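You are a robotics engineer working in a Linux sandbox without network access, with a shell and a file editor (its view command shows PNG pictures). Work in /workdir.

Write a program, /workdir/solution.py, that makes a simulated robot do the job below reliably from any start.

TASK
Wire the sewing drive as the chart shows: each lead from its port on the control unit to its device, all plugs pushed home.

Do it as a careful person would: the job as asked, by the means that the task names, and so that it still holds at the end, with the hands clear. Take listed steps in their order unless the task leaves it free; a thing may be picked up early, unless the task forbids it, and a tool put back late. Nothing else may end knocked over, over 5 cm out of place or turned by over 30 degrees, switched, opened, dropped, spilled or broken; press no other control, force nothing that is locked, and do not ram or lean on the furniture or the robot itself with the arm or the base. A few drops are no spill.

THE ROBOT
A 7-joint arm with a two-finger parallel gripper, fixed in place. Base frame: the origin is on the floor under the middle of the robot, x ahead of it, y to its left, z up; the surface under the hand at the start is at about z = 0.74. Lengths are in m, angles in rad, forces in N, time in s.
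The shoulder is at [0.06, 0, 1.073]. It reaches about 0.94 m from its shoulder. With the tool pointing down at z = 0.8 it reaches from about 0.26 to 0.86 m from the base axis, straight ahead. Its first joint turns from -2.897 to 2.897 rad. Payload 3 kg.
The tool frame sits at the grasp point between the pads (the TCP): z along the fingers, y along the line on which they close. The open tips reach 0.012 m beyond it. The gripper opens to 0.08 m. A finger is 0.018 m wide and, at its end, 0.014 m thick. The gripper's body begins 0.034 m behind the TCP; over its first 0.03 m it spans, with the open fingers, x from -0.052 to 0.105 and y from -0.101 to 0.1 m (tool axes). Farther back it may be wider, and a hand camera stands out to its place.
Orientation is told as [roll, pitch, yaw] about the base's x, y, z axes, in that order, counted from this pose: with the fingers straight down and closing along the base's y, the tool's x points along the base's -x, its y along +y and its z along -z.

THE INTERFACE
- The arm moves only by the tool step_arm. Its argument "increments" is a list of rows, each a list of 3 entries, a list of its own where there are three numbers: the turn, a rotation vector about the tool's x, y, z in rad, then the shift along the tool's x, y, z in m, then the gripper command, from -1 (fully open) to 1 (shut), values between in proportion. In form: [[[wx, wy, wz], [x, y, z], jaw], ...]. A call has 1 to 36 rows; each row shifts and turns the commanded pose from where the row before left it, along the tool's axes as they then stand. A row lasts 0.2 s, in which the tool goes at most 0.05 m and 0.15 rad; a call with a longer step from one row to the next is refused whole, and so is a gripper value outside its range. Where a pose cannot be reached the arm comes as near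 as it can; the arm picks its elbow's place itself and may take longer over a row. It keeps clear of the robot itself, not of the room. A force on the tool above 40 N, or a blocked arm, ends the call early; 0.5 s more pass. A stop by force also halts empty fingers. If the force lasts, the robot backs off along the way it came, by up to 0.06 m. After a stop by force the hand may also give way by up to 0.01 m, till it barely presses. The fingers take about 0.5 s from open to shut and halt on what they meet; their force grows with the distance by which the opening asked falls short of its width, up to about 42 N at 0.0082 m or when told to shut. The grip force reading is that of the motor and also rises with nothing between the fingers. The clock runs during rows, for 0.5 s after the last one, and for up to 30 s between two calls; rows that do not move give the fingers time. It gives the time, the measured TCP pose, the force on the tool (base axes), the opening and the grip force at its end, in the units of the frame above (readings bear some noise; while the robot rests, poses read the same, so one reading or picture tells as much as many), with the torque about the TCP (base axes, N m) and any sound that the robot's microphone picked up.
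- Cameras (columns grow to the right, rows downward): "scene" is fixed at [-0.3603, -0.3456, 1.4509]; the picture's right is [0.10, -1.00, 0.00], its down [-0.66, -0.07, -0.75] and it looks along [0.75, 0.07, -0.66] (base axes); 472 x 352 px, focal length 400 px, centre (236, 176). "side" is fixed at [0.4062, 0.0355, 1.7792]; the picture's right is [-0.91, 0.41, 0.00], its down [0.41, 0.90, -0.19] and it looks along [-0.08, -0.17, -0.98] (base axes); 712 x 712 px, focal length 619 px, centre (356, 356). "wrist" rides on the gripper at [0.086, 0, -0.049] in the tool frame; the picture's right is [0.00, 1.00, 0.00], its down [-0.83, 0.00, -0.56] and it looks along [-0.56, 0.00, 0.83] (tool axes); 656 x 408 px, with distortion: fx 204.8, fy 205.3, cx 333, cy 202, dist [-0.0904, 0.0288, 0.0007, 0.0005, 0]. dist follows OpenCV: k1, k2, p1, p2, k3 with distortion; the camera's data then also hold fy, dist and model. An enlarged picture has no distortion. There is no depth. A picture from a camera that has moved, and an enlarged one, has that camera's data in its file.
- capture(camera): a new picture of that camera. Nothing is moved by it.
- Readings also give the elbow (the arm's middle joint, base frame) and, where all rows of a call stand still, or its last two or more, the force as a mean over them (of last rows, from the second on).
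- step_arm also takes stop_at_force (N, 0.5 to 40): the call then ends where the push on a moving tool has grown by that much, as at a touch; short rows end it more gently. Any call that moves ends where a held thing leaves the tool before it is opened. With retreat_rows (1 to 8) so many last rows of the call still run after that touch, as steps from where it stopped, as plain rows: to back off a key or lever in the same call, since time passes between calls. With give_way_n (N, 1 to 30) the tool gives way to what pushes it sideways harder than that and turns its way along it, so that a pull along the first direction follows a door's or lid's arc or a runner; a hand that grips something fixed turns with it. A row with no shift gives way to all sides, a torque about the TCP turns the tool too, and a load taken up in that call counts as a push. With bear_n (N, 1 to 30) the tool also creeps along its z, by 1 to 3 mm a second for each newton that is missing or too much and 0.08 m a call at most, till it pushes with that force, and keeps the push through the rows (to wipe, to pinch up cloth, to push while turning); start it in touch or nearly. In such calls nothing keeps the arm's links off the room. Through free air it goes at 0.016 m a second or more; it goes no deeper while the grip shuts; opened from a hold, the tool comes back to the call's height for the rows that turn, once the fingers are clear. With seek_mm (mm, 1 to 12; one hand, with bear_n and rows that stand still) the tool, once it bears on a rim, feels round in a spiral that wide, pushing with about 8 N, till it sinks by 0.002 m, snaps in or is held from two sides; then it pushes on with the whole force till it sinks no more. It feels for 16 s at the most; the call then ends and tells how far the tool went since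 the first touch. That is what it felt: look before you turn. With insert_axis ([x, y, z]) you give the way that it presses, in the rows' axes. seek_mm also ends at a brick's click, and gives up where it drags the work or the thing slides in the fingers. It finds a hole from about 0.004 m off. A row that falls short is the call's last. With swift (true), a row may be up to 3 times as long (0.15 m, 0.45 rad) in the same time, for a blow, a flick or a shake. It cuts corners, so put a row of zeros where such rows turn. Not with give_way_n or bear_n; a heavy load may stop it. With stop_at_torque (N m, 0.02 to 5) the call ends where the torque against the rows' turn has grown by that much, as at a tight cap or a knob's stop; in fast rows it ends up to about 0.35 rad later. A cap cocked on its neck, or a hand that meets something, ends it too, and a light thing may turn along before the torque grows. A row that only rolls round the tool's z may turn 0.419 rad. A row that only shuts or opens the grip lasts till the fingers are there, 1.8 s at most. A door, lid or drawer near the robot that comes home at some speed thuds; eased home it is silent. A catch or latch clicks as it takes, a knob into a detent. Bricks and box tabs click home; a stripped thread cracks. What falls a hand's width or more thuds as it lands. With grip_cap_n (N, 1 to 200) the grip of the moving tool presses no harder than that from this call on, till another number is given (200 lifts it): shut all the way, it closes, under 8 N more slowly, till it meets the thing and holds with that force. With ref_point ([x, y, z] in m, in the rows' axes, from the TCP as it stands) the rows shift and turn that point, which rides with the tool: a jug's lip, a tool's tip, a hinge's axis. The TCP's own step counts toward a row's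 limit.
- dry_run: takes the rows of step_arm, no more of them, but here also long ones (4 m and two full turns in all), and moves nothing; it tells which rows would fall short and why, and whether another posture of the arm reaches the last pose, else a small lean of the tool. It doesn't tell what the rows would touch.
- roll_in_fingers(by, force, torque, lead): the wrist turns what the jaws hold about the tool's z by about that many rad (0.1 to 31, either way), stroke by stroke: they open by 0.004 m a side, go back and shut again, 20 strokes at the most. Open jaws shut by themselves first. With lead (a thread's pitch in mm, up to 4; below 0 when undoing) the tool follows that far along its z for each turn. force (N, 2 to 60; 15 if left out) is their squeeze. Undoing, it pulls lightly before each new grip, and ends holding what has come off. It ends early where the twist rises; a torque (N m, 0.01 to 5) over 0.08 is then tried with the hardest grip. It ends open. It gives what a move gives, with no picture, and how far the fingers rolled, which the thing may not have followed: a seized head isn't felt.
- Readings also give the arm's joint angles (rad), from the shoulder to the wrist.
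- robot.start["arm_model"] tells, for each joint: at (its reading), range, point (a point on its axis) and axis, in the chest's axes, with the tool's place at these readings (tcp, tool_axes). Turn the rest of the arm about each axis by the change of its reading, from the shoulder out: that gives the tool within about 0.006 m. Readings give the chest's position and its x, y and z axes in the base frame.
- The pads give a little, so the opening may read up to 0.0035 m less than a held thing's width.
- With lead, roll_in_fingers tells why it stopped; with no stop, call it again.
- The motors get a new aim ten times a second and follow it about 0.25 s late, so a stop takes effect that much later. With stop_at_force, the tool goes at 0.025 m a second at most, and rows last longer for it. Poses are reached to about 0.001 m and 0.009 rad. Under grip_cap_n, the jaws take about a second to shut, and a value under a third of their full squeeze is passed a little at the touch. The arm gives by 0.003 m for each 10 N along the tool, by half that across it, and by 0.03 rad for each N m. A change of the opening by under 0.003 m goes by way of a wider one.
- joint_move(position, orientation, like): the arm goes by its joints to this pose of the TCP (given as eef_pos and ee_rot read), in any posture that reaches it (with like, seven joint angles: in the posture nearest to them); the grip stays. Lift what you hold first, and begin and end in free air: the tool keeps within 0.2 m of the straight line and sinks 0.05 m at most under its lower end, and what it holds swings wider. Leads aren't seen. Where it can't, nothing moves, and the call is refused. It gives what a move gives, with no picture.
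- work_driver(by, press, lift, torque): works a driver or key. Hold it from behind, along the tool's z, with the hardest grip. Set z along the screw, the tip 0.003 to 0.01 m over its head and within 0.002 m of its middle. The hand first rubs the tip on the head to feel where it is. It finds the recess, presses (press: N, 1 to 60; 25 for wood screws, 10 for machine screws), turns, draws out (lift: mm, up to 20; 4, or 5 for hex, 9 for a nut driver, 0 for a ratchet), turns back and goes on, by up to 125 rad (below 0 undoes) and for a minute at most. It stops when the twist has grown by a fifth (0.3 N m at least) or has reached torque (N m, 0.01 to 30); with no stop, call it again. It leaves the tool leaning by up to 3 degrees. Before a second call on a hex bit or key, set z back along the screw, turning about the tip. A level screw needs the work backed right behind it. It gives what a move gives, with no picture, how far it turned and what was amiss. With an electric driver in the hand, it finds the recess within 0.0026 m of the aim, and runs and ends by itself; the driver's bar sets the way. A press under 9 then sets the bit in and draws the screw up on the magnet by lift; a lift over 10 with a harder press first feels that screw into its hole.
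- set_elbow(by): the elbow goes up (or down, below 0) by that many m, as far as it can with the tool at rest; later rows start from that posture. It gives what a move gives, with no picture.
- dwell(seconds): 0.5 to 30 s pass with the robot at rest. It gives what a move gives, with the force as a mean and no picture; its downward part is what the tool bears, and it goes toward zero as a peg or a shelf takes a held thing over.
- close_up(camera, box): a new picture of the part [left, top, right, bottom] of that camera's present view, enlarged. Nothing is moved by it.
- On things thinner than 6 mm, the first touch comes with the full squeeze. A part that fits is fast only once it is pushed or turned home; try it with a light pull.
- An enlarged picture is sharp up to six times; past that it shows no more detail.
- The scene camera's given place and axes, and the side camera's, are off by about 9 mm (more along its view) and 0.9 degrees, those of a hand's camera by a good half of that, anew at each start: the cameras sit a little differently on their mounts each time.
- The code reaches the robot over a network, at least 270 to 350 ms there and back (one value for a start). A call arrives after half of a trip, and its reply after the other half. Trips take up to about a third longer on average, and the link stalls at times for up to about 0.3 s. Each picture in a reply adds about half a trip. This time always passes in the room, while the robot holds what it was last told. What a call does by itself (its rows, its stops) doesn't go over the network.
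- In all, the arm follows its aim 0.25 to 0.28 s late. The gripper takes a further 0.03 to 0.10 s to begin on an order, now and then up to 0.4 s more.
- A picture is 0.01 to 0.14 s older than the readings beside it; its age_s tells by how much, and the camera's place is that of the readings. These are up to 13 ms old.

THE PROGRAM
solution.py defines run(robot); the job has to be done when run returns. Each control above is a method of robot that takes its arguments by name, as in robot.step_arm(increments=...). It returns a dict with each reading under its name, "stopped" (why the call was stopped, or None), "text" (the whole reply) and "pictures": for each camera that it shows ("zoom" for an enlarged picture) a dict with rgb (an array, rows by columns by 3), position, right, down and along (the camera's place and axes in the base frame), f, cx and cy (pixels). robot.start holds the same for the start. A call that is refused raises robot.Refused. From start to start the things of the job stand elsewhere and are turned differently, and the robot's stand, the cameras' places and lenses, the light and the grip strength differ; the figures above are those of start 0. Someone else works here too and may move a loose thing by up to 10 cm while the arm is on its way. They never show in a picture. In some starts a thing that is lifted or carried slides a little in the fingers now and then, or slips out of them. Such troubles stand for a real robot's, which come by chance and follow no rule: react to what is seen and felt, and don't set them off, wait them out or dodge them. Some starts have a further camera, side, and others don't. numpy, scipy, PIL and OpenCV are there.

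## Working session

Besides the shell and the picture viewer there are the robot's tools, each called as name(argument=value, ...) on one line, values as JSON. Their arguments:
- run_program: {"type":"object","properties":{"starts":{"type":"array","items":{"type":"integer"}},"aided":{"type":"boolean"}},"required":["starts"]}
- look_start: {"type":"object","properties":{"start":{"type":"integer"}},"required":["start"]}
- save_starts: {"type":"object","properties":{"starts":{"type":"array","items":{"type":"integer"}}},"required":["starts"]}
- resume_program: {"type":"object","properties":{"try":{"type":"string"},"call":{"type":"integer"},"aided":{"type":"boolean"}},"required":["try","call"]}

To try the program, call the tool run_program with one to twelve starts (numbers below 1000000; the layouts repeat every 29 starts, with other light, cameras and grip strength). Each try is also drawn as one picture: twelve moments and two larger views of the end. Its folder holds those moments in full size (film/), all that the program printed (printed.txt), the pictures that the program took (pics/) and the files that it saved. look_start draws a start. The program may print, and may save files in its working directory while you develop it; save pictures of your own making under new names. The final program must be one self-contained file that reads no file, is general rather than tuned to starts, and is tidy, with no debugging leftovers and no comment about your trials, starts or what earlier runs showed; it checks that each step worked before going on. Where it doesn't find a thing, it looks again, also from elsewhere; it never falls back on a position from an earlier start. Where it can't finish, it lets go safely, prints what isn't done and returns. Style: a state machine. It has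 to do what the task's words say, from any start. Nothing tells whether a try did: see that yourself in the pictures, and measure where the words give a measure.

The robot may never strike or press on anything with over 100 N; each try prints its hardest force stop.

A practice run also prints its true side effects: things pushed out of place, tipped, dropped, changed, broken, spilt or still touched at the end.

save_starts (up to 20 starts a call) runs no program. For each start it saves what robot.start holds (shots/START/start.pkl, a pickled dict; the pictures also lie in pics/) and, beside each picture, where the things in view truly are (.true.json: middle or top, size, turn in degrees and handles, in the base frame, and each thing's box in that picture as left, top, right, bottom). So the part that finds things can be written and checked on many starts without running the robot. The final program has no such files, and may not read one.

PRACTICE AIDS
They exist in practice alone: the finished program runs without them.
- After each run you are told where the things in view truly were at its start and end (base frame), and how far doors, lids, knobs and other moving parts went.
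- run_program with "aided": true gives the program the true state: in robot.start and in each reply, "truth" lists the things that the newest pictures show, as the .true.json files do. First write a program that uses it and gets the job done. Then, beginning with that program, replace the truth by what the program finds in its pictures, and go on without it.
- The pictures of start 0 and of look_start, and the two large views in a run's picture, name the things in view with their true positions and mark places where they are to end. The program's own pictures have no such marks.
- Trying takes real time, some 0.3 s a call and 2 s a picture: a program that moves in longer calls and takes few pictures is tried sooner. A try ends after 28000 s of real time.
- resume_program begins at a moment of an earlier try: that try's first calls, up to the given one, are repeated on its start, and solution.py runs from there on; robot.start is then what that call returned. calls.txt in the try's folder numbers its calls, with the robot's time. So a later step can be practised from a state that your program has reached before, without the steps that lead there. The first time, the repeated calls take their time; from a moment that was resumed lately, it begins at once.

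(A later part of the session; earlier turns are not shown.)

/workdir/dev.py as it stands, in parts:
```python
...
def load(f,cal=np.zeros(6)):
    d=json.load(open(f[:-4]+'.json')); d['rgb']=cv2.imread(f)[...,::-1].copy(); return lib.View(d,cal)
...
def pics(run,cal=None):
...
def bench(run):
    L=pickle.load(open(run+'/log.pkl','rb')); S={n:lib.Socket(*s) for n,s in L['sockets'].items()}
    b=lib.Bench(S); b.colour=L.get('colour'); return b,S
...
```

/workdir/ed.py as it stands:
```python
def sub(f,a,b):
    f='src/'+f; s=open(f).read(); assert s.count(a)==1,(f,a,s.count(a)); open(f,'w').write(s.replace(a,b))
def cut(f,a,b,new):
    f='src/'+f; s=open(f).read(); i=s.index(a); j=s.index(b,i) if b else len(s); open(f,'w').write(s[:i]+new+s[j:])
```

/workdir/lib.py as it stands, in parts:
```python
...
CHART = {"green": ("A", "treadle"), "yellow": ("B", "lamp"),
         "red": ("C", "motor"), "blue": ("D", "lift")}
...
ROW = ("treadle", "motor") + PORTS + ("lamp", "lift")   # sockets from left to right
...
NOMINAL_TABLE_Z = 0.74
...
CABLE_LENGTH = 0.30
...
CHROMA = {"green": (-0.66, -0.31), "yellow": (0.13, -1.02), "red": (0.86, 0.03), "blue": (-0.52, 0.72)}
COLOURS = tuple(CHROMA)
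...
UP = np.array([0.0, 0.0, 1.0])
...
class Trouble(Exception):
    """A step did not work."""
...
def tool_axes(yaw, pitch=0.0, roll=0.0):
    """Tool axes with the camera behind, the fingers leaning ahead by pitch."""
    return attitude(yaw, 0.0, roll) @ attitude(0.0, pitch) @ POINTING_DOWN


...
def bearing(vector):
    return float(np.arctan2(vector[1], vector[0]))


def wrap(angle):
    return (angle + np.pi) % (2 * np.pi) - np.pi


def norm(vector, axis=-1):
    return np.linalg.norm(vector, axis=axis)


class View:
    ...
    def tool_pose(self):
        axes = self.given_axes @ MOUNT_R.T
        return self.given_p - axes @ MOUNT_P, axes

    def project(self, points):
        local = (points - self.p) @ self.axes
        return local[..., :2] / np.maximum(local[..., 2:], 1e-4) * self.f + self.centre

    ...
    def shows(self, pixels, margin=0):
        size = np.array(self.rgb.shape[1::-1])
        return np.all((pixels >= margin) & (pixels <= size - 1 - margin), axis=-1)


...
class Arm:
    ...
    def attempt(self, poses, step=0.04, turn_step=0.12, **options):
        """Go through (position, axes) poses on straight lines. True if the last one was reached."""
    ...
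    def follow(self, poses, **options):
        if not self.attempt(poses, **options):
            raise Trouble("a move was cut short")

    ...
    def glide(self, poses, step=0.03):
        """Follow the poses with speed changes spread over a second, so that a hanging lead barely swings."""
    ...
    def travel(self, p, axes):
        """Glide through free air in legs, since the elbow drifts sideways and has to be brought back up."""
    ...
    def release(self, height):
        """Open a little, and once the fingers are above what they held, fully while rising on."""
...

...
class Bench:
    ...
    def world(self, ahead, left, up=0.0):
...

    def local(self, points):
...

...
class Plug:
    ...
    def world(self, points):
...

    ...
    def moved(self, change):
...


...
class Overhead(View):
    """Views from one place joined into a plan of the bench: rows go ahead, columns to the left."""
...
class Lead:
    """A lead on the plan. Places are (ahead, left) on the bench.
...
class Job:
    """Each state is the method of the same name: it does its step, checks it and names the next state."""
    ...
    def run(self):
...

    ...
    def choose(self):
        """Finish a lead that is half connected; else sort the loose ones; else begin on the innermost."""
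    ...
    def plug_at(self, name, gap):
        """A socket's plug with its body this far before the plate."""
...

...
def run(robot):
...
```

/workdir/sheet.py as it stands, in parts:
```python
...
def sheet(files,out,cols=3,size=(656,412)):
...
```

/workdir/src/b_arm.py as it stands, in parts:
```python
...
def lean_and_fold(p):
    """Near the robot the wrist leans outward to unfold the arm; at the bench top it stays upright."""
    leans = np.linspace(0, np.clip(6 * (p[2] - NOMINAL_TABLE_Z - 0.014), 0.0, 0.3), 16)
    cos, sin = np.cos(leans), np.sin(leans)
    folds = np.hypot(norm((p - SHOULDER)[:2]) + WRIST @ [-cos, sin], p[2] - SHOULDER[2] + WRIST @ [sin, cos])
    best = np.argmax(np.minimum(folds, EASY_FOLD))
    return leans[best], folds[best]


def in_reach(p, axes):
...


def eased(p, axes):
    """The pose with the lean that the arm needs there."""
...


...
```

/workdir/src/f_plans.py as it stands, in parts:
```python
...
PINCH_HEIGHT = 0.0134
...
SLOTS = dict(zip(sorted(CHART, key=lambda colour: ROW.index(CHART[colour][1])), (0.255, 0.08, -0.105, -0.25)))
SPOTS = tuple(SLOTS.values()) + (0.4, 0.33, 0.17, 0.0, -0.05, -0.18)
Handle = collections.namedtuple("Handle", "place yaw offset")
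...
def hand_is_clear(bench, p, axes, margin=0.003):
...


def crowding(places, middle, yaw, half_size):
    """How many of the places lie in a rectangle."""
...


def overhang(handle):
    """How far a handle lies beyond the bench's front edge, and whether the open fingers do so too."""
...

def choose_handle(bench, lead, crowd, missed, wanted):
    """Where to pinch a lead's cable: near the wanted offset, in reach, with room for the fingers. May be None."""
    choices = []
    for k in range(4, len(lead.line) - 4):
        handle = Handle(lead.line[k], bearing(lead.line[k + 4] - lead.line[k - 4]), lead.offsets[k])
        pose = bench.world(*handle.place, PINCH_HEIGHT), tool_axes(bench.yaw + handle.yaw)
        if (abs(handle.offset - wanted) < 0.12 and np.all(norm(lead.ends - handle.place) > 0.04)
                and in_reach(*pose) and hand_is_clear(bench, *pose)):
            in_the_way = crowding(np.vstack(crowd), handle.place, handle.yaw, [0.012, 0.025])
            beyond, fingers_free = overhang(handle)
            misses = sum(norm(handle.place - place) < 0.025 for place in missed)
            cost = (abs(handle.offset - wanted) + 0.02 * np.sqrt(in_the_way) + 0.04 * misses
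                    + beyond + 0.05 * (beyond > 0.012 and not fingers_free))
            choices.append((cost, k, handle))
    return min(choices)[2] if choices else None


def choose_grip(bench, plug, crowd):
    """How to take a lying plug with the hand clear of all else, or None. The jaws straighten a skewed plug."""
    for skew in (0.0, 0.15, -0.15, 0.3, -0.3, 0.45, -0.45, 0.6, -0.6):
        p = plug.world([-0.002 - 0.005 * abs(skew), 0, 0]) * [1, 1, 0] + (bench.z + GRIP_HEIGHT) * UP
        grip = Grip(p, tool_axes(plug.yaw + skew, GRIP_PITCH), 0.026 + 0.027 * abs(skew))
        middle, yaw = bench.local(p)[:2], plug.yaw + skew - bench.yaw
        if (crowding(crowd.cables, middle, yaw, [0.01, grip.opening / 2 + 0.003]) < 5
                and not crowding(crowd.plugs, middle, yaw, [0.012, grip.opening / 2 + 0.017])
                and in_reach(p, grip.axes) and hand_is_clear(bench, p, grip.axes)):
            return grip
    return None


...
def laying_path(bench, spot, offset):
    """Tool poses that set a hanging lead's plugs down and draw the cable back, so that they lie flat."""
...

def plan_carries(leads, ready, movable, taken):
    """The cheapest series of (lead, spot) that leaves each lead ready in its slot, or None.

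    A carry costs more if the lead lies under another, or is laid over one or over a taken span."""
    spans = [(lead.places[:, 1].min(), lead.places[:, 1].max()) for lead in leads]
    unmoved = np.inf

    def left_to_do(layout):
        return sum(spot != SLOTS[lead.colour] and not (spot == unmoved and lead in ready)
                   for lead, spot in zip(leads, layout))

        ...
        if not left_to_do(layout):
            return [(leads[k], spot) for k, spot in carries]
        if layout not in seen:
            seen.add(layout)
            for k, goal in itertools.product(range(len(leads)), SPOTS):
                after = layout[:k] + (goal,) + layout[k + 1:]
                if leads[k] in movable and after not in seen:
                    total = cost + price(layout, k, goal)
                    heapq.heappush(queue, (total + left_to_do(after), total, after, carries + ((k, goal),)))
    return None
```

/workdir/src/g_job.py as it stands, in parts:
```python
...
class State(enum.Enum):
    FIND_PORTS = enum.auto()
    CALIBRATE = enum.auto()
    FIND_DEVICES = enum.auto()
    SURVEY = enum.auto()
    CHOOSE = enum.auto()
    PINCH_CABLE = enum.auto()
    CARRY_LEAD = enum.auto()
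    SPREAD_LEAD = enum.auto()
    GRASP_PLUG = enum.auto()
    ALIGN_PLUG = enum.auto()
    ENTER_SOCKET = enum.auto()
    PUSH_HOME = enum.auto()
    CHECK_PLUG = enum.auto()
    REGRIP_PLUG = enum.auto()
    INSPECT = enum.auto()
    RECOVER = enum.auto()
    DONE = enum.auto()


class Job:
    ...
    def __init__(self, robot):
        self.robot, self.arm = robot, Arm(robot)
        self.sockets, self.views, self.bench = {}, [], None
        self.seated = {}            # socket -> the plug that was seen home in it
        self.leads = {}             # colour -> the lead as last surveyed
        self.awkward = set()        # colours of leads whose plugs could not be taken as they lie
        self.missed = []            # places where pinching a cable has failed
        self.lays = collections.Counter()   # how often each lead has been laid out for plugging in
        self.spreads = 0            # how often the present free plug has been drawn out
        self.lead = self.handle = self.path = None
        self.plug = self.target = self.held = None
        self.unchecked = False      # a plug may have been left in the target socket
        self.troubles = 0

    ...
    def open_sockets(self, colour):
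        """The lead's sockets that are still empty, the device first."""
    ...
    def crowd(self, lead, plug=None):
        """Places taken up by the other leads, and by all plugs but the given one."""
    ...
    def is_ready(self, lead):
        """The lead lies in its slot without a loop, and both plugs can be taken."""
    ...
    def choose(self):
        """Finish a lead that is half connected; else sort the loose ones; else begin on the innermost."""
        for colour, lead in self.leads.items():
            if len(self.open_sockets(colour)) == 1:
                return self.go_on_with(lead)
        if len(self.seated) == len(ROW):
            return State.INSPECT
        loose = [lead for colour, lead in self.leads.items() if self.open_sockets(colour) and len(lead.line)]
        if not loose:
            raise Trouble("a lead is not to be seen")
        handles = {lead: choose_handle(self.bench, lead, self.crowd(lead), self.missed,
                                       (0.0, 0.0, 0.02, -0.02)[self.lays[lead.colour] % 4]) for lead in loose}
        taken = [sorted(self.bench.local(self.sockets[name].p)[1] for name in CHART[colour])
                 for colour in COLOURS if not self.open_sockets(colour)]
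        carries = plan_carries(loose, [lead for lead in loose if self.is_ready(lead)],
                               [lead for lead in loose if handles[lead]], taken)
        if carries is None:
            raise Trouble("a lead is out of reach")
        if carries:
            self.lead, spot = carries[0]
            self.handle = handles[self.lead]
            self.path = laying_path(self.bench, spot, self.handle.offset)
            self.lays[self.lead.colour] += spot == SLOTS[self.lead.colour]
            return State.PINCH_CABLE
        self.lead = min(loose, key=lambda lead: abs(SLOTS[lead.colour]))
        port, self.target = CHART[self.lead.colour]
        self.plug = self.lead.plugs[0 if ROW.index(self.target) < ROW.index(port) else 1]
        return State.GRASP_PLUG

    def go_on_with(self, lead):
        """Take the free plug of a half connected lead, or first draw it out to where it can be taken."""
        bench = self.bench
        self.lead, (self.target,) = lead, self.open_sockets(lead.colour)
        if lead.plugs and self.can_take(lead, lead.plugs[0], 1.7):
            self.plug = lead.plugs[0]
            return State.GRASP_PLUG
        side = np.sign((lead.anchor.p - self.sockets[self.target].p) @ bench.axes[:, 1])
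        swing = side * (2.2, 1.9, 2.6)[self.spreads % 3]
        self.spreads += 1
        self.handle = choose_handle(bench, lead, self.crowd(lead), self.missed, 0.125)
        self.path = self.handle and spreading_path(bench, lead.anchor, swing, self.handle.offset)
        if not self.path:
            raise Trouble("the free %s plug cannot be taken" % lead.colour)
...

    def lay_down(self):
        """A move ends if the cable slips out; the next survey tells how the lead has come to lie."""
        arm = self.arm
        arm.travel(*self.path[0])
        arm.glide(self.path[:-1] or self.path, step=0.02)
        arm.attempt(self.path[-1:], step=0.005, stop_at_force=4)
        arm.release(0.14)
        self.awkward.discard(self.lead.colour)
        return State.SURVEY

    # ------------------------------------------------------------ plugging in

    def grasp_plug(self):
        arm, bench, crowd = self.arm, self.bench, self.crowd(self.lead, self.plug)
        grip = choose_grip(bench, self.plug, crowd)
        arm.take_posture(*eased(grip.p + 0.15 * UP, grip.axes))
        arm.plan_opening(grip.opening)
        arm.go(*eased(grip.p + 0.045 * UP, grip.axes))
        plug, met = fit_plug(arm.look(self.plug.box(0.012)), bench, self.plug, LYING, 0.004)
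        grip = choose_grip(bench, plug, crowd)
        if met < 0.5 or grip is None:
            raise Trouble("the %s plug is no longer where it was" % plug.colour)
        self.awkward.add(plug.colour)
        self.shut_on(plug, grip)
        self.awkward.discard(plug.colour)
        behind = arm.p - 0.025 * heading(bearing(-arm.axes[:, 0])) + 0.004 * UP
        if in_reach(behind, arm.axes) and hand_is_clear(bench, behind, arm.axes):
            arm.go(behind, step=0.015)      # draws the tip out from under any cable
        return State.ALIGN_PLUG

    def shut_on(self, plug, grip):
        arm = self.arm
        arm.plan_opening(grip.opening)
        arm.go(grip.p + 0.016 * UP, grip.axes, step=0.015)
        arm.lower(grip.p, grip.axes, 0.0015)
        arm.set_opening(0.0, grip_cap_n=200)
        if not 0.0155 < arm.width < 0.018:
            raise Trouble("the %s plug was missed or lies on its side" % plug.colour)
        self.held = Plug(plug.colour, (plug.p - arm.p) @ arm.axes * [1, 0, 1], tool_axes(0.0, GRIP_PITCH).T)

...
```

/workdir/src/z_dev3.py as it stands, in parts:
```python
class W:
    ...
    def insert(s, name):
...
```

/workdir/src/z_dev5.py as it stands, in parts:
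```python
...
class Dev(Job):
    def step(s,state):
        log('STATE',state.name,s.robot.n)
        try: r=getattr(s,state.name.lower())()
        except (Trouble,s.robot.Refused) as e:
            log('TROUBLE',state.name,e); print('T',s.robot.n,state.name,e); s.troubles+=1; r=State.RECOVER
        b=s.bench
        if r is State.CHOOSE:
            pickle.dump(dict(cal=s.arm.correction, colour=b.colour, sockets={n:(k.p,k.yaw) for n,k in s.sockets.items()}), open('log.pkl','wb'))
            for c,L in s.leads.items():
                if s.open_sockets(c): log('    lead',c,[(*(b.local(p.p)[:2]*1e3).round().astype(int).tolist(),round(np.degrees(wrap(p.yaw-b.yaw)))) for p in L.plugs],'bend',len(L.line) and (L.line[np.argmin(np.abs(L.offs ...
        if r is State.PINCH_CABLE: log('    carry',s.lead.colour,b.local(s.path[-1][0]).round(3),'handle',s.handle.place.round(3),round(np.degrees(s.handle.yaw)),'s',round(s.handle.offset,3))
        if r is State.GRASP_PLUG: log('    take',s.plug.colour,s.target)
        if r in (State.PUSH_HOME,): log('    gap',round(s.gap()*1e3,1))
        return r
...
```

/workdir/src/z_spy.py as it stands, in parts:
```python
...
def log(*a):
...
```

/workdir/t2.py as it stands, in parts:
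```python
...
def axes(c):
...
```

View /workdir/v/a.jpg

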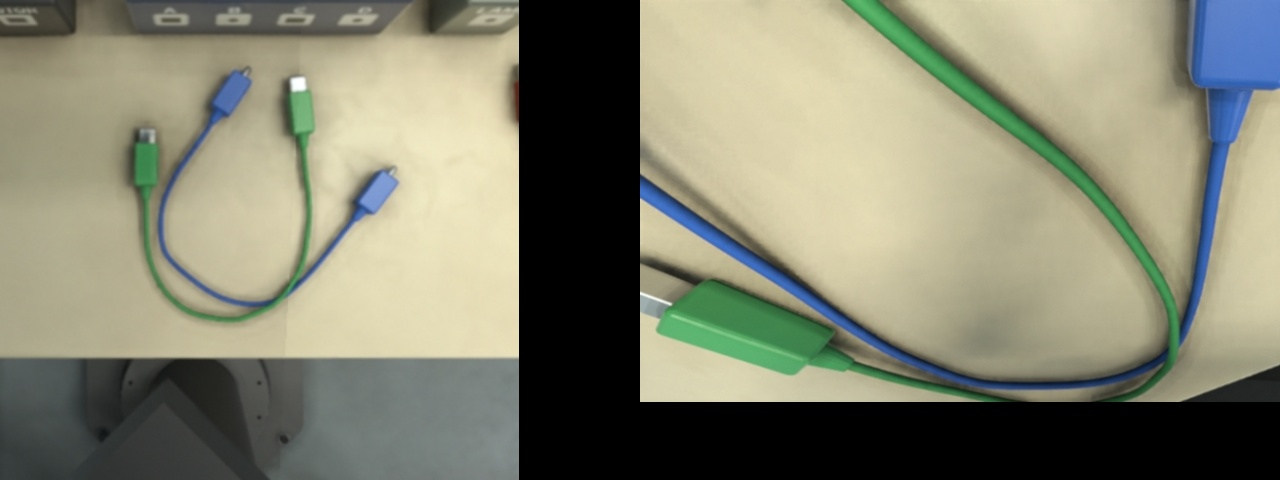

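```bash
cd /workdir; cat > /tmp/e4.py <<'EOF'
from ed import *
sub('b_arm.py','np.clip(6 * (p[2] - NOMINAL_TABLE_Z - 0.014), 0.0, 0.3)','np.clip(40 * (p[2] - NOMINAL_TABLE_Z - 0.0175), 0.0, 0.3)')
cut('f_plans.py','''    choices = []
    for k in range(4''','def choose_grip','''    choices, others = [], np.vstack(crowd)
    for k, sense in itertools.product(range(4, len(lead.line) - 4), (1,) if lead.anchor else (1, -1)):
        place, off_wanted = lead.line[k], abs(lead.offsets[k] - wanted)
        handle = Handle(place, bearing(sense * (lead.line[k + 4] - lead.line[k - 4])), sense * lead.offsets[k])
        pose = bench.world(*place, PINCH_HEIGHT), tool_axes(bench.yaw + handle.yaw)
        if (off_wanted < 0.12 and np.all(norm(lead.ends - place) > 0.04)
                and in_reach(*pose) and hand_is_clear(bench, *pose)):
            beyond, fingers_free = overhang(handle)
            cost = (off_wanted + 0.04 * (sense < 0) + beyond + 0.05 * (beyond > 0.012 and not fingers_free)
                    + 0.02 * np.sqrt(crowding(others, place, handle.yaw, [0.012, 0.025]))
                    + 0.1 * (crowding(others, place, handle.yaw, [0.02, 0.011]) > 0)
                    + 0.04 * sum(norm(place - other) < 0.025 for other in missed))
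            choices.append((cost, handle))
    return min(choices, key=lambda choice: choice[0])[1] if choices else None


''')
sub('f_plans.py','''def plan_carries(''','''def choose_drag(bench, lead, crowd_at):
    """A plug by which a lead can be drawn straight along the bench, and the tool poses for it; or None."""
    side = np.sign(np.mean(SPOTS) - lead.places[:, 1].mean())
    for plug in sorted(lead.plugs, key=lambda plug: -side * bench.local(plug.p)[1]):
        for either_way in (plug, plug.moved([0, 0, 0, 0, 0, np.pi])):
            grip = choose_grip(bench, either_way, crowd_at(plug))
            if grip is None:
                continue
            ahead, left, _ = bench.local(grip.p)
            goal = np.clip(left + side * (CABLE_LENGTH + 0.06), min(SPOTS), 0.37)
            path = [eased(bench.world(*place), tool_axes(bearing(-grip.axes[:, 0])))
                    for place in ((ahead, left, 0.1), (-0.17, left + 0.3 * (goal - left), 0.1),
                                  (-0.17, goal, 0.06), (-0.17, goal, 0.025))]
            if all(in_reach(*pose) and hand_is_clear(bench, *pose) for pose in path):
                return plug, either_way, path
    return None


def plan_carries(''')
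EOF
python3 /tmp/e4.py; sed -n '/def crowd/,/def go_on_with/p' src/g_job.py | head -5
```

```text
    def crowd(self, lead, plug=None):
        """Places taken up by the other leads, and by all plugs but the given one."""
        plugs = [other for any_lead in self.leads.values() for other in any_lead.plugs if other is not plug]
        footprints = [other.footprint() for other in plugs + list(self.seated.values())]
        return Crowd(np.vstack([other.places for other in self.leads.values() if other is not lead]),
```

```bash
cd /workdir; cat > /tmp/e5.py <<'EOF'
from ed import *
cut('f_plans.py','def choose_drag(','def plan_carries(','''def dragging_path(bench, grip, side):
    """Tool poses that draw a lead straight along the bench by one plug, or None."""
    ahead, left, _ = bench.local(grip.p)
    goal = np.clip(left + side * (CABLE_LENGTH + 0.06), min(SPOTS), max(SPOTS) - 0.03)
    poses = [eased(bench.world(*place), tool_axes(bearing(-grip.axes[:, 0])))
             for place in ((ahead, left, 0.1), (-0.17, left + 0.3 * (goal - left), 0.1),
                           (-0.17, goal, 0.06), (-0.17, goal, 0.025))]
    return poses if all(in_reach(*pose) and hand_is_clear(bench, *pose) for pose in poses) else None


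''')
sub('f_plans.py','''    """The cheapest series of (lead, spot) that leaves each lead ready in its slot, or None.
''','''    """The cheapest series of (lead, spot) that leaves each lead ready in its slot.
''')
sub('f_plans.py','''carries + ((k, goal),)))
    return None''','''carries + ((k, goal),)))
    return []''')
sub('g_job.py','''for other in any_lead.plugs if other is not plug]''','''for other in any_lead.plugs
                 if plug is None or norm(other.p - plug.p) > 0.001]''')
cut('g_job.py','''        for colour, lead in self.leads.items():
            if len(self.open_sockets(colour)) == 1:''','''    def go_on_with''','''        for colour, lead in self.leads.items():
            if len(self.open_sockets(colour)) == 1:
                return self.go_on_with(lead)
        if len(self.seated) == len(ROW):
            return State.INSPECT
        loose = [lead for colour, lead in self.leads.items() if self.open_sockets(colour)]
        ready = [lead for lead in loose if self.is_ready(lead)]
        handles = {lead: choose_handle(self.bench, lead, self.crowd(lead), self.missed,
                                       (0.0, 0.0, 0.02, -0.02)[self.lays[lead.colour] % 4]) for lead in loose}
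        for lead in loose:
            if not handles[lead] and lead not in ready and self.plan_drag(lead):
                return State.GRASP_PLUG
        loose = [lead for lead in loose if handles[lead] or lead in ready]
        if not loose:
            raise Trouble("a lead is out of sight or out of reach")
        taken = [sorted(self.bench.local(self.sockets[name].p)[1] for name in CHART[colour])
                 for colour in COLOURS if not self.open_sockets(colour)]
        carries = plan_carries(loose, ready, [lead for lead in loose if handles[lead]], taken)
        if carries:
            self.lead, spot = carries[0]
            self.handle = handles[self.lead]
            self.path = laying_path(self.bench, spot, self.handle.offset)
            self.lays[self.lead.colour] += spot == SLOTS[self.lead.colour]
            return State.PINCH_CABLE
        self.lead = min(ready, key=lambda lead: abs(SLOTS[lead.colour]))
        port, self.target = CHART[self.lead.colour]
        self.plug = self.lead.plugs[0 if ROW.index(self.target) < ROW.index(port) else 1]
        return State.GRASP_PLUG

    def plan_drag(self, lead):
        """Pick a plug by which a lead that cannot be pinched may be drawn into the open. True if there is one."""
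        side = 1 if sum(self.bench.local(plug.p)[1] - np.mean(SPOTS) for plug in lead.plugs) < 0 else -1
        choices = []
        for plug, spin in itertools.product(lead.plugs[::side], (0.0, np.pi)):
            plug = plug.moved([0, 0, 0, 0, 0, spin])
            grip = choose_grip(self.bench, plug, self.crowd(lead, plug))
            path = grip and dragging_path(self.bench, grip, side)
            if path:
                choices.append((plug, path))
        if choices:
            self.lead, self.target = lead, None
            self.plug, self.path = choices[self.drags[lead.colour] % len(choices)]
            self.drags[lead.colour] += 1
        return bool(choices)

''')
sub('g_job.py','''        self.spreads = 0 ''','''        self.drags = collections.Counter()  # how often each lead was to be drawn into the open
        self.spreads = 0 ''')
sub('g_job.py','''    SPREAD_LEAD = enum.auto()
''','''    SPREAD_LEAD = enum.auto()
    DRAG_LEAD = enum.auto()
''')
cut('g_job.py','''    def lay_down(self):''','''    # ------------------------------------------------------------ plugging in''','''    def drag_lead(self):
        for pose in self.path[:-1]:
            self.arm.follow([pose], step=0.02, stop_at_force=10)
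        return self.set_down()

    def lay_down(self):
        """A move ends if the cable slips out; the next survey tells how the lead has come to lie."""
        self.arm.travel(*self.path[0])
        self.arm.glide(self.path[:-1] or self.path, step=0.02)
        return self.set_down()

    def set_down(self):
        self.arm.attempt(self.path[-1:], step=0.005, stop_at_force=4)
        self.arm.release(0.14)
        self.held = None
        self.awkward.discard(self.lead.colour)
        return State.SURVEY

''')
sub('g_job.py','''        self.awkward.discard(plug.colour)
        behind =''','''        self.awkward.discard(plug.colour)
        if self.target is None:
            return State.DRAG_LEAD
        if arm.width < 0.0155:
            self.awkward.add(plug.colour)
            raise Trouble("the %s plug lies on its side" % plug.colour)
        behind =''')
sub('g_job.py','''        if not 0.0155 < arm.width < 0.018:
            raise Trouble("the %s plug was missed or lies on its side" % plug.colour)''','''        if not 0.014 < arm.width < 0.018:
            raise Trouble("the %s plug was missed" % plug.colour)''')
sub('g_job.py','''        self.awkward.add(plug.colour)
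        self.shut_on(plug, grip)
        self.awkward.discard(plug.colour)
        if self.target is None:
            return State.DRAG_LEAD
        if arm.width < 0.0155:
            self.awkward.add(plug.colour)
            raise Trouble("the %s plug lies on its side" % plug.colour)
''','''        self.awkward.add(plug.colour)
        self.shut_on(plug, grip)
        if self.target is None:
            return State.DRAG_LEAD
        if arm.width < 0.0155:
            raise Trouble("the %s plug lies on its side" % plug.colour)
        self.awkward.discard(plug.colour)
''')
EOF
python3 /tmp/e5.py; sed -i "s/if r is State.GRASP_PLUG: log('    take',s.plug.colour,s.target)/if r is State.GRASP_PLUG: log('    take',s.plug.colour,s.target,(b.local(s.plug.p)*1e3).round())/; s/print('T',s.robot.n,state.name,e)/(state is State.CHOOSE and s.troubles>5) or print('T',s.robot.n,state.name,e)/" src/z_dev5.py; sh mk.sh z_dev5.py z_fault.py; cat /tmp/off.py
```

```text
import sys; sys.path.insert(0,'/workdir')
import dev,lib,numpy as np
run='runs/014_start6'; P=dev.pics(run); b,S=dev.bench(run)
class R: 
    Refused=Exception
j=lib.Job.__new__(lib.Job); j.bench=b; j.sockets=S; j.awkward=set(); j.missed=[]; import collections; j.lays=collections.Counter()
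for n,seated in ((19,[]),(99,[]),(115,[]),(131,[]),(155,['motor']),(178,['motor','C']),(253,['motor','C','lamp','B','lift'])):
    j.seated={}
    for s in seated: j.seated[s]=j.plug_at(s,0)
    plan=lib.Overhead([P[n],P[n+1]],b,j.seated.values()); an={p.colour:p for p in j.seated.values()}
    j.leads={c:lib.Lead(plan,b,c,an.get(c)) for c in lib.COLOURS}
    print(n,[(c,len(L.line)*2,L.whole,len(L.ends)) for c,L in j.leads.items()]); r=j.choose(); print(r,j.lead.colour,getattr(j,'handle',None))
    if len(seated)%2:
        j.awkward={j.lead.colour}; print(j.choose(),j.handle,[(b.local(p).round(3),round(lib.wrap(lib.bearing(-a[:,0])-b.yaw),2)) for p,a in j.path]); j.awkward=set()
```

```bash
cd /workdir; cat > /tmp/off.py <<'EOF'
import sys; sys.path.insert(0,'/workdir')
import dev,lib,numpy as np,collections,time
for a in sys.argv[1:]:
    run,n,*seated=a.split(':'); run='runs/'+run.replace('/','_start'); n=int(n)-1; P=dev.pics(run); b,S=dev.bench(run)
    j=lib.Job.__new__(lib.Job); j.bench=b; j.sockets=S; j.awkward=set(); j.missed=[]; j.lays=collections.Counter(); j.drags=collections.Counter(); j.spreads=0; j.handle=j.path=None
    j.seated={}
    for s in seated: j.seated[s]=j.plug_at(s,0)
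    t=time.time(); plan=lib.Overhead([P[n],P[n+1]],b,j.seated.values())
    j.leads={c:lib.Lead(plan,b,c,[j.seated[e] for e in lib.CHART[c] if e in j.seated]) for c in lib.COLOURS}
    print(a,[(c,len(L.line)*2,L.whole,len(L.plugs)) for c,L in j.leads.items()])
    try: r=j.choose()
    except lib.Trouble as e: print(e); continue
    print('  ',r,j.lead.colour,j.handle,j.path and [(b.local(p).round(3).tolist(),round(lib.wrap(lib.bearing(-a[:,0])-b.yaw),2)) for p,a in j.path],round(time.time()-t,1))
EOF
python3 /tmp/off.py 020/0:39 020/8:38 020/8:93 020/8:76 020/18:250 020/21:155 020/15:91 020/27:363:motor:C:lamp:B:lift:D:treadle 019/9:286:motor:C:lamp:B:lift 019/24:369:motor:C:lamp:B:lift:D:treadle
```

```text
020/0:39 [('green', 302, True, 2), ('yellow', 302, True, 2), ('red', 88, False, 2), ('blue', 304, True, 2)]
   State.GRASP_PLUG red None [([-0.083, 0.306, 0.1], -0.11), ([-0.17, 0.198, 0.1], -0.11), ([-0.17, -0.054, 0.06], -0.11), ([-0.17, -0.054, 0.025], -0.11)] 4.7
020/8:38 [('green', 306, True, 2), ('yellow', 296, True, 2), ('red', 302, True, 2), ('blue', 308, True, 2)]
   State.PINCH_CABLE green Handle(place=array([-0.13588836, -0.03895053]), yaw=-0.04954226883523874, offset=np.float64(0.09580470248509998)) [([-0.106, 0.148, 0.356], 0.68), ([-0.11, 0.153, 0.286], 0.68), ([-0.128, 0.218, 0.207], 0.68), ([-0.141, 0.277, 0.099], 0.68), ([-0.148, 0.296, 0.06], 0.68), ([-0.151, 0.31, 0.025], 0.68)] 5.2
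020/8:93 [('green', 296, True, 2), ('yellow', 304, True, 2), ('red', 144, False, 2), ('blue', 300, True, 2)]
   State.GRASP_PLUG red None [([-0.127, 0.053, 0.1], 2.1), ([-0.17, 0.148, 0.1], 2.09), ([-0.17, 0.37, 0.06], 2.1), ([-0.17, 0.37, 0.025], 2.1)] 4.9
020/8:76 [('green', 298, True, 2), ('yellow', 302, True, 2), ('red', 304, True, 2), ('blue', 300, True, 2)]
   State.PINCH_CABLE red Handle(place=array([-0.1779927 , -0.28079693]), yaw=1.5559006315022206, offset=np.float64(0.0006785763305647841)) [([-0.09, 0.079, 0.261], 1.56), ([-0.096, 0.079, 0.191], 1.56), ([-0.147, 0.08, 0.15], 1.56), ([-0.189, 0.08, 0.08], 1.56), ([-0.205, 0.081, 0.05], 1.56), ([-0.215, 0.081, 0.025], 1.56)] 4.9
020/18:250 [('green', 300, True, 2), ('yellow', 302, True, 2), ('red', 100, False, 2), ('blue', 304, True, 2)]
   State.GRASP_PLUG red None [([-0.091, 0.15, 0.1], -0.33), ([-0.17, 0.042, 0.1], -0.33), ([-0.17, -0.21, 0.06], -0.33), ([-0.17, -0.21, 0.025], -0.33)] 4.7
020/21:155 [('green', 70, False, 2), ('yellow', 304, True, 0), ('red', 0, False, 0), ('blue', 308, True, 2)]
   State.GRASP_PLUG green None [([-0.121, 0.209, 0.1], 0.85), ([-0.17, 0.101, 0.1], 0.87), ([-0.17, -0.151, 0.06], 0.85), ([-0.17, -0.151, 0.025], 0.85)] 2.4
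020/15:91 [('green', 300, True, 2), ('yellow', 304, True, 2), ('red', 144, False, 2), ('blue', 306, True, 2)]
   State.PINCH_CABLE red Handle(place=array([-0.06422021, -0.01680925]), yaw=-0.28846427342908065, offset=np.float64(-0.118)) [([-0.093, 0.202, 0.378], 2.47), ([-0.097, 0.197, 0.308], 2.47), ([-0.112, 0.126, 0.221], 2.47), ([-0.121, 0.061, 0.104], 2.47), ([-0.126, 0.041, 0.062], 2.47), ([-0.128, 0.025, 0.025], 2.47)] 4.1
020/27:363:motor:C:lamp:B:lift:D:treadle [('green', 366, False, 1), ('yellow', 316, False, 0), ('red', 320, False, 0), ('blue', 384, False, 0)]
the free green plug cannot be taken
019/9:286:motor:C:lamp:B:lift [('green', 300, True, 2), ('yellow', 318, False, 0), ('red', 318, False, 0), ('blue', 364, False, 1)]
   State.GRASP_PLUG blue None None 2.3
019/24:369:motor:C:lamp:B:lift:D:treadle [('green', 356, False, 1), ('yellow', 316, False, 0), ('red', 382, False, 0), ('blue', 380, False, 0)]
   State.GRASP_PLUG green None None 1.5
```

```bash
cd /workdir; python3 - <<'EOF'
import dev,lib,cv2,numpy as np
from sheet import sheet
run='runs/020_start21'; P=dev.pics(run); b,S=dev.bench(run); print(b.colour)
ims=[]
for n in (131,154):
    o=lib.Overhead([P[n],P[n+1]],b,[]); 
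    crop=lambda a: cv2.resize(a[::-1,::-1][30:290,500:760].copy(),None,fx=2,fy=2,interpolation=0)
    ims+=[crop(o.rgb[...,::-1]),crop(np.dstack([(o.labels==2)*255]*3).astype(np.uint8))]
    print(o.rgb[265,245:275:3].tolist(), o.rgb[200,300])
sheet(ims,'v/a.jpg',4,(420,420))
EOF
grep "lead yellow" runs/020_start21/log.txt | head -14 | cut -c1-100; for d in runs/019* runs/020*; do echo -n "$(grep -c 'lead [a-z]* \[\] bend \[' $d/log.txt) "; done
```

```text
[221. 204. 171.]
[[231, 214, 174], [242, 233, 144], [242, 237, 150], [242, 237, 150], [242, 236, 149], [242, 236, 148], [237, 215, 108], [147, 108, 22], [132, 97, 29], [114, 91, 56]] [240 229 200]
[[233, 216, 178], [236, 223, 137], [242, 235, 147], [240, 235, 148], [241, 235, 148], [240, 235, 148], [242, 220, 114], [152, 113, 26], [133, 98, 30], [112, 89, 52]] [240 229 199]
    lead yellow [(-132, 347, 32), (-65, 235, 32)] bend [-216.0, 218.0] len 300 {}
    lead yellow [(-78, 302, -10), (-78, 201, 6)] bend [-218.0, 254.0] len 300 {}
    lead yellow [(-77, 302, -10), (-77, 200, 5)] bend [-217.0, 255.0] len 302 {}
    lead yellow [(-73, -137, 17)] bend [-215.0, -101.0] len 302 {}
    lead yellow [(-73, -137, 17)] bend [-215.0, -100.0] len 302 {}
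    lead yellow [(-73, -138, 16)] bend [-215.0, -100.0] len 302 {}
    lead yellow [(-73, -138, 17)] bend [-215.0, -100.0] len 302 {}
    lead yellow [(-73, -137, 16)] bend [-215.0, -100.0] len 302 {}
    lead yellow [(-73, -137, 17)] bend [-215.0, -100.0] len 302 {}
    lead yellow [(-73, -137, 17)] bend [-215.0, -100.0] len 302 {}
    lead yellow [(-73, -137, 17)] bend [-215.0, -100.0] len 302 {}
    lead yellow [(-73, -137, 17)] bend [-215.0, -100.0] len 302 {}
    lead yellow [(-73, -137, 17)] bend [-215.0, -100.0] len 302 {}
    lead yellow [(-73, -138, 17)] bend [-215.0, -100.0] len 302 {}
0 0 0 0 0 0 0 0 0 0 0 0 0 0 0 0 0 0 0 0 0 0 
```

View /workdir/v/a.jpg

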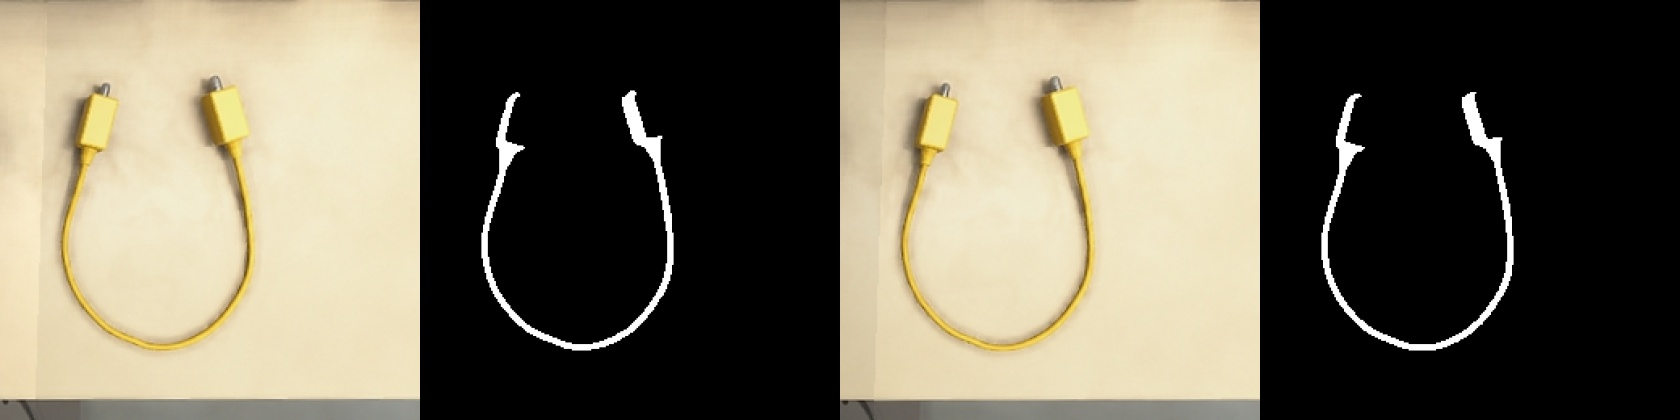

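```bash
cd /workdir; cat > /tmp/col.py <<'EOF'
import sys,glob,pickle; sys.path.insert(0,'/workdir')
import dev,lib,numpy as np,cv2
from lib import *
from multiprocessing import Pool
def f(run):
    try: P=dev.pics(run); b,S=dev.bench(run)
    except Exception: return [],[]
    out=[];ben=[]
    for n,v in P.items():
        if not v.truth or n<17: continue
        h=b.local(v.p)[2]
        for t in v.truth:
            if t['name'].endswith('plug') and 86<t['tilt']<94:
                c=np.array(t['centre']); px=v.project(c+0.008*UP)
                if v.shows(px,6) and c[2]<0.79 and c[2]>0.7 and (h>0.35 or norm(c-v.tool_pose()[0])<0.07):
                    x,y=px.round().astype(int); out.append((run,n,h>0.35,t['name'].split()[0],np.median(v.rgb[y-2:y+3,x-2:x+3].reshape(-1,3),0),b.colour))
        if h>0.35 and len(ben)<8:
            o=Overhead([v],b,[]); far=cv2.dilate((o.labels>0).astype(np.uint8),np.ones((5,5)))==0
            far[:100]=0; far[325:]=0; far[:,:40]=0; far[:,860:]=0
            px=cv2.GaussianBlur(o.rgb,(0,0),0.7)[far]; ben.append((run,px[::7],b.colour))
    return out,ben
R=Pool(8).map(f,sorted(glob.glob('runs/01[489]*')+glob.glob('runs/020*')+glob.glob('runs/010*')))
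pickle.dump((sum([r[0] for r in R],[]),sum([r[1] for r in R],[])),open('/tmp/col.pkl','wb'))
EOF
python3 /tmp/col.py; cat > /tmp/col2.py <<'EOF'
import pickle,numpy as np,cv2
D,B=pickle.load(open('/tmp/col.pkl','rb')); ims=[]
for name,T in (('plain',lambda v:np.log(v+4.)),('x300',lambda v:np.log(-np.log(1-(v+4.)/300))),('x270',lambda v:np.log(-np.log(1-(v+4.)/270)))):
    ch=lambda v,c:(lambda l:l[...,[0,2]]-l[...,[1]])(T(v)-T(c))
    im=np.full((600,600,3),255,np.uint8); px=lambda c:(int(280+c[0]*170),int(260-c[1]*170))
    Bc=np.vstack([ch(p,c) for _,p,c in B])
    q=(np.c_[260-Bc[:,1]*170,280+Bc[:,0]*170]).astype(int).clip(0,599); im[q[:,0],q[:,1]]=150
    for col,bgr in (('green',(0,160,0)),('yellow',(0,190,220)),('red',(0,0,220)),('blue',(220,0,0))):
        C=np.array([ch(d[4],d[5]) for d in D if d[3]==col]); m=np.median(C,0); al=C@m/(m@m); ab=Bc@m/(m@m); ac=np.abs(Bc@[-m[1],m[0]]/(m@m))
        print(name,col,len(C),m.round(2),'along pct',np.percentile(al,[0.5,1,2,5,95]).round(2),'bench',np.percentile(ab*(ac<0.5*ab),[99,99.9,99.99]).round(2))
        for c in C: cv2.circle(im,px(c),1,bgr,-1)
    ims.append(im)
cv2.imwrite('/workdir/v/a.jpg',np.hstack(ims))
EOF
python3 /tmp/col2.py
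```

```text
plain green 1954 [-0.77 -0.33] along pct [0.46 0.49 0.53 0.59 1.06] bench [0.05 0.11 0.15]
plain yellow 2007 [ 0.12 -0.85] along pct [0.31 0.32 0.32 0.43 1.38] bench [0.05 0.07 0.1 ]
plain red 2081 [0.87 0.05] along pct [0.51 0.57 0.61 0.66 1.23] bench [0.03 0.12 0.14]
plain blue 2134 [-0.4   0.62] along pct [0.67 0.68 0.73 0.8  1.27] bench [0.06 0.18 0.27]
x300 green 1954 [-0.96 -0.35] along pct [0.6  0.62 0.64 0.68 1.1 ] bench [0.09 0.33 0.36]
x300 yellow 2007 [ 0.19 -1.08] along pct [0.41 0.44 0.46 0.51 1.26] bench [0.06 0.1  0.12]
x300 red 2081 [1.1  0.13] along pct [0.48 0.53 0.57 0.62 1.17] bench [0.03 0.16 0.18]
x300 blue 2134 [-0.53  0.92] along pct [0.73 0.75 0.77 0.81 1.19] bench [0.06 0.22 0.33]
x270 green 1954 [-1.   -0.34] along pct [0.61 0.63 0.65 0.69 1.14] bench [0.08 0.54 0.59]
x270 yellow 2007 [ 0.22 -1.11] along pct [0.4  0.43 0.46 0.52 1.25] bench [0.1  0.18 0.21]
x270 red 2081 [1.14 0.16] along pct [0.42 0.46 0.52 0.58 1.17] bench [0.03 0.18 0.23]
x270 blue 2134 [-0.58  0.99] along pct [0.7  0.72 0.75 0.79 1.22] bench [0.11 0.24 0.36]
```

View /workdir/v/a.jpg

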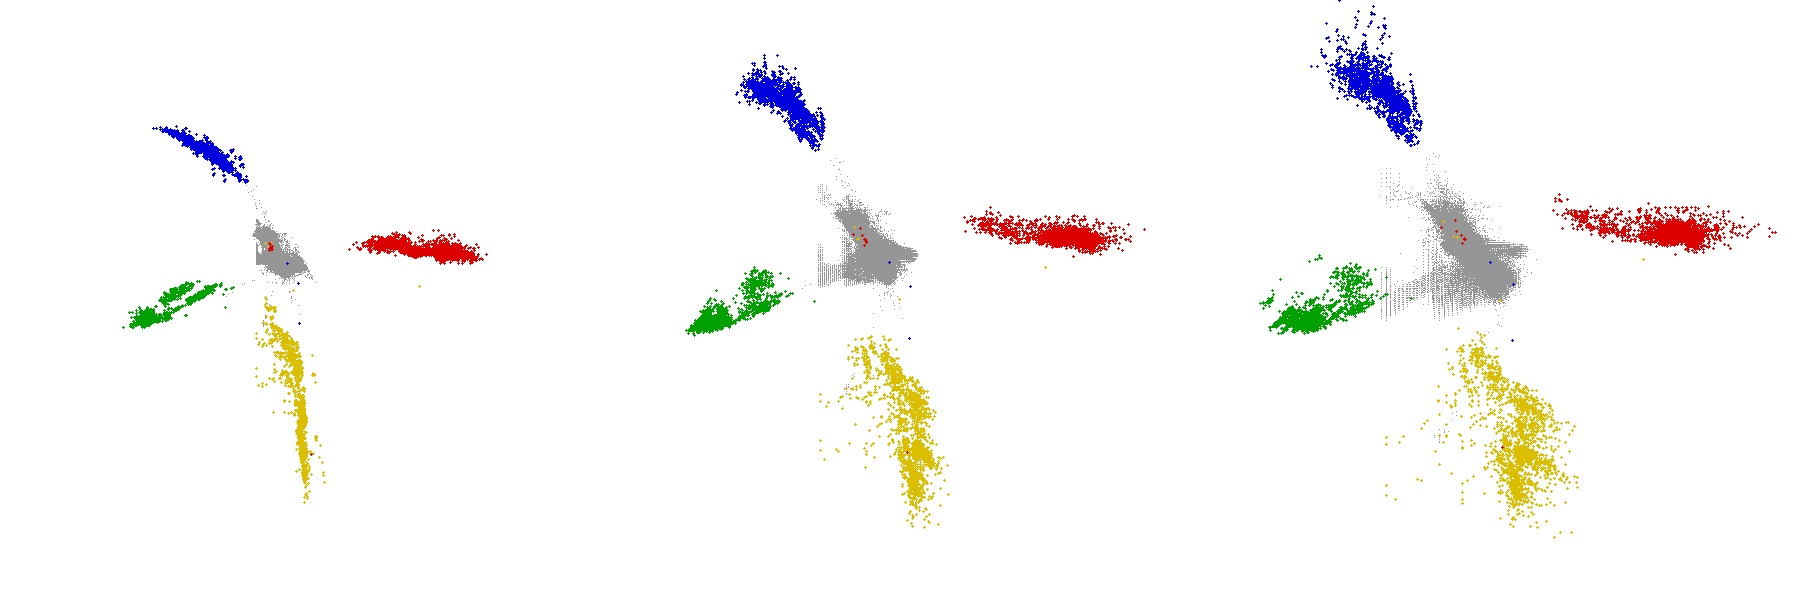

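```bash
cd /workdir; cat > /tmp/col3.py <<'EOF'
import pickle,numpy as np,sys; sys.path.insert(0,'/workdir')
from lib import CHROMA
D,B=pickle.load(open('/tmp/col.pkl','rb')); T=lambda v:np.log(v+4.)
ch=lambda v,c:(lambda l:l[...,[0,2]]-l[...,[1]])(T(v)-T(c))
Bc=np.vstack([ch(p,c) for _,p,c in B]); Bm=np.concatenate([p.max(1) for _,p,c in B])
for col,m in CHROMA.items():
    m=np.array(m); d=[x for x in D if x[3]==col]; C=np.array([ch(x[4],x[5]) for x in d]); M=np.array([x[4].max() for x in d]); al=C@m/(m@m); ac=np.abs(C@[-m[1],m[0]]/(m@m)); ab=Bc@m/(m@m); bc=np.abs(Bc@[-m[1],m[0]]/(m@m))
    print(col)
    for lo,hi in ((0,160),(160,190),(190,210),(210,225),(225,240),(240,256)):
        k=(M>=lo)&(M<hi)&(al>0.12); kb=(Bm>=lo)&(Bm<hi)
        print('  ',lo,hi,k.sum(),k.any() and (np.percentile(al[k],[0,1,5,50]).round(2),np.percentile((ac/al)[k],[99,100]).round(2)),'bench',kb.sum(),np.percentile((ab*(bc<0.6*ab))[kb],[99.9,99.99]).round(2))
    print('  weakest',[(d[i][0][5:],d[i][1],d[i][4].astype(int).tolist(),round(al[i],2)) for i in np.argsort(np.where(al>0.12,al,9))[:4]])
EOF
python3 /tmp/col3.py
```

```text
green
   0 160 1779 (array([0.55, 0.7 , 0.79, 1.16]), array([0.18, 0.29])) bench 1200109 [0.07 0.1 ]
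   160 190 111 (array([0.53, 0.55, 0.57, 0.7 ]), array([0.1 , 0.11])) bench 2283921 [0.06 0.07]
   190 210 51 (array([0.5 , 0.5 , 0.52, 0.67]), array([0.09, 0.11])) bench 1231797 [0.04 0.05]
   210 225 10 (array([0.49, 0.5 , 0.5 , 0.65]), array([0.07, 0.07])) bench 1128189 [0.04 0.05]
   225 240 3 (array([0.43, 0.43, 0.43, 0.45]), array([0.1, 0.1])) bench 772726 [0.04 0.04]
   240 256 0 False bench 613416 [0.17 0.18]
  weakest [('018_start12', 67, [196, 225, 150], np.float64(0.43)), ('018_start12', 67, [198, 230, 153], np.float64(0.45)), ('018_start12', 19, [185, 222, 146], np.float64(0.49)), ('018_start12', 35, [172, 207, 136], np.float64(0.5))]
yellow
   0 160 323 (array([0.46, 0.51, 0.55, 0.7 ]), array([0.16, 0.2 ])) bench 1200109 [0.08 0.09]
   160 190 336 (array([0.19, 0.63, 0.76, 1.04]), array([0.07, 3.1 ])) bench 2283921 [0.05 0.07]
   190 210 275 (array([0.47, 0.51, 0.62, 0.96]), array([0.08, 0.08])) bench 1231797 [0.04 0.05]
   210 225 234 (array([0.32, 0.37, 0.51, 0.89]), array([0.25, 0.27])) bench 1128189 [0.03 0.04]
   225 240 284 (array([0.26, 0.27, 0.37, 0.82]), array([0.32, 0.36])) bench 772726 [0.03 0.04]
   240 256 552 (array([0.2 , 0.26, 0.27, 0.54]), array([0.45, 0.54])) bench 613416 [0.03 0.05]
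  weakest [('019_start22', 361, [166, 147, 107], np.float64(0.19)), ('018_start21', 96, [255, 255, 171], np.float64(0.2)), ('020_start21', 346, [255, 255, 169], np.float64(0.21)), ('020_start21', 346, [255, 255, 165], np.float64(0.24))]
red
   0 160 950 (array([0.17, 0.65, 0.71, 1.12]), array([0.19, 7.95])) bench 1200109 [0.05 0.15]
   160 190 599 (array([0.52, 0.62, 0.83, 1.05]), array([0.17, 0.2 ])) bench 2283921 [0.06 0.15]
   190 210 241 (array([0.52, 0.6 , 0.63, 0.92]), array([0.18, 0.19])) bench 1231797 [0.12 0.15]
   210 225 112 (array([0.59, 0.61, 0.62, 0.89]), array([0.17, 0.18])) bench 1128189 [0.12 0.13]
   225 240 78 (array([0.55, 0.6 , 0.65, 0.87]), array([0.15, 0.15])) bench 772726 [0.12 0.13]
   240 256 93 (array([0.48, 0.51, 0.55, 0.76]), array([0.17, 0.17])) bench 613416 [0.12 0.13]
  weakest [('018_start13', 301, [83, 64, 15], np.float64(0.17)), ('018_start21', 48, [255, 154, 137], np.float64(0.48)), ('019_start23', 37, [255, 158, 155], np.float64(0.51)), ('020_start0', 19, [203, 120, 115], np.float64(0.52))]
blue
   0 160 746 (array([0.64, 0.68, 0.72, 0.91]), array([0.17, 0.27])) bench 1200109 [0.2  0.24]
   160 190 660 (array([0.58, 0.61, 0.68, 0.83]), array([0.21, 0.25])) bench 2283921 [0.05 0.17]
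   190 210 460 (array([0.55, 0.57, 0.61, 0.77]), array([0.22, 0.27])) bench 1231797 [0.07 0.17]
   210 225 159 (array([0.55, 0.55, 0.56, 0.8 ]), array([0.26, 0.26])) bench 1128189 [0.05 0.18]
   225 240 74 (array([0.55, 0.55, 0.55, 0.76]), array([0.24, 0.25])) bench 772726 [0.13 0.2 ]
   240 256 32 (array([0.55, 0.58, 0.64, 0.73]), array([0.24, 0.24])) bench 613416 [0.21 0.3 ]
  weakest [('020_start21', 376, [158, 179, 239], np.float64(0.55)), ('020_start21', 352, [147, 165, 222], np.float64(0.55)), ('020_start21', 256, [138, 156, 209], np.float64(0.55)), ('020_start21', 340, [150, 169, 227], np.float64(0.55))]
```

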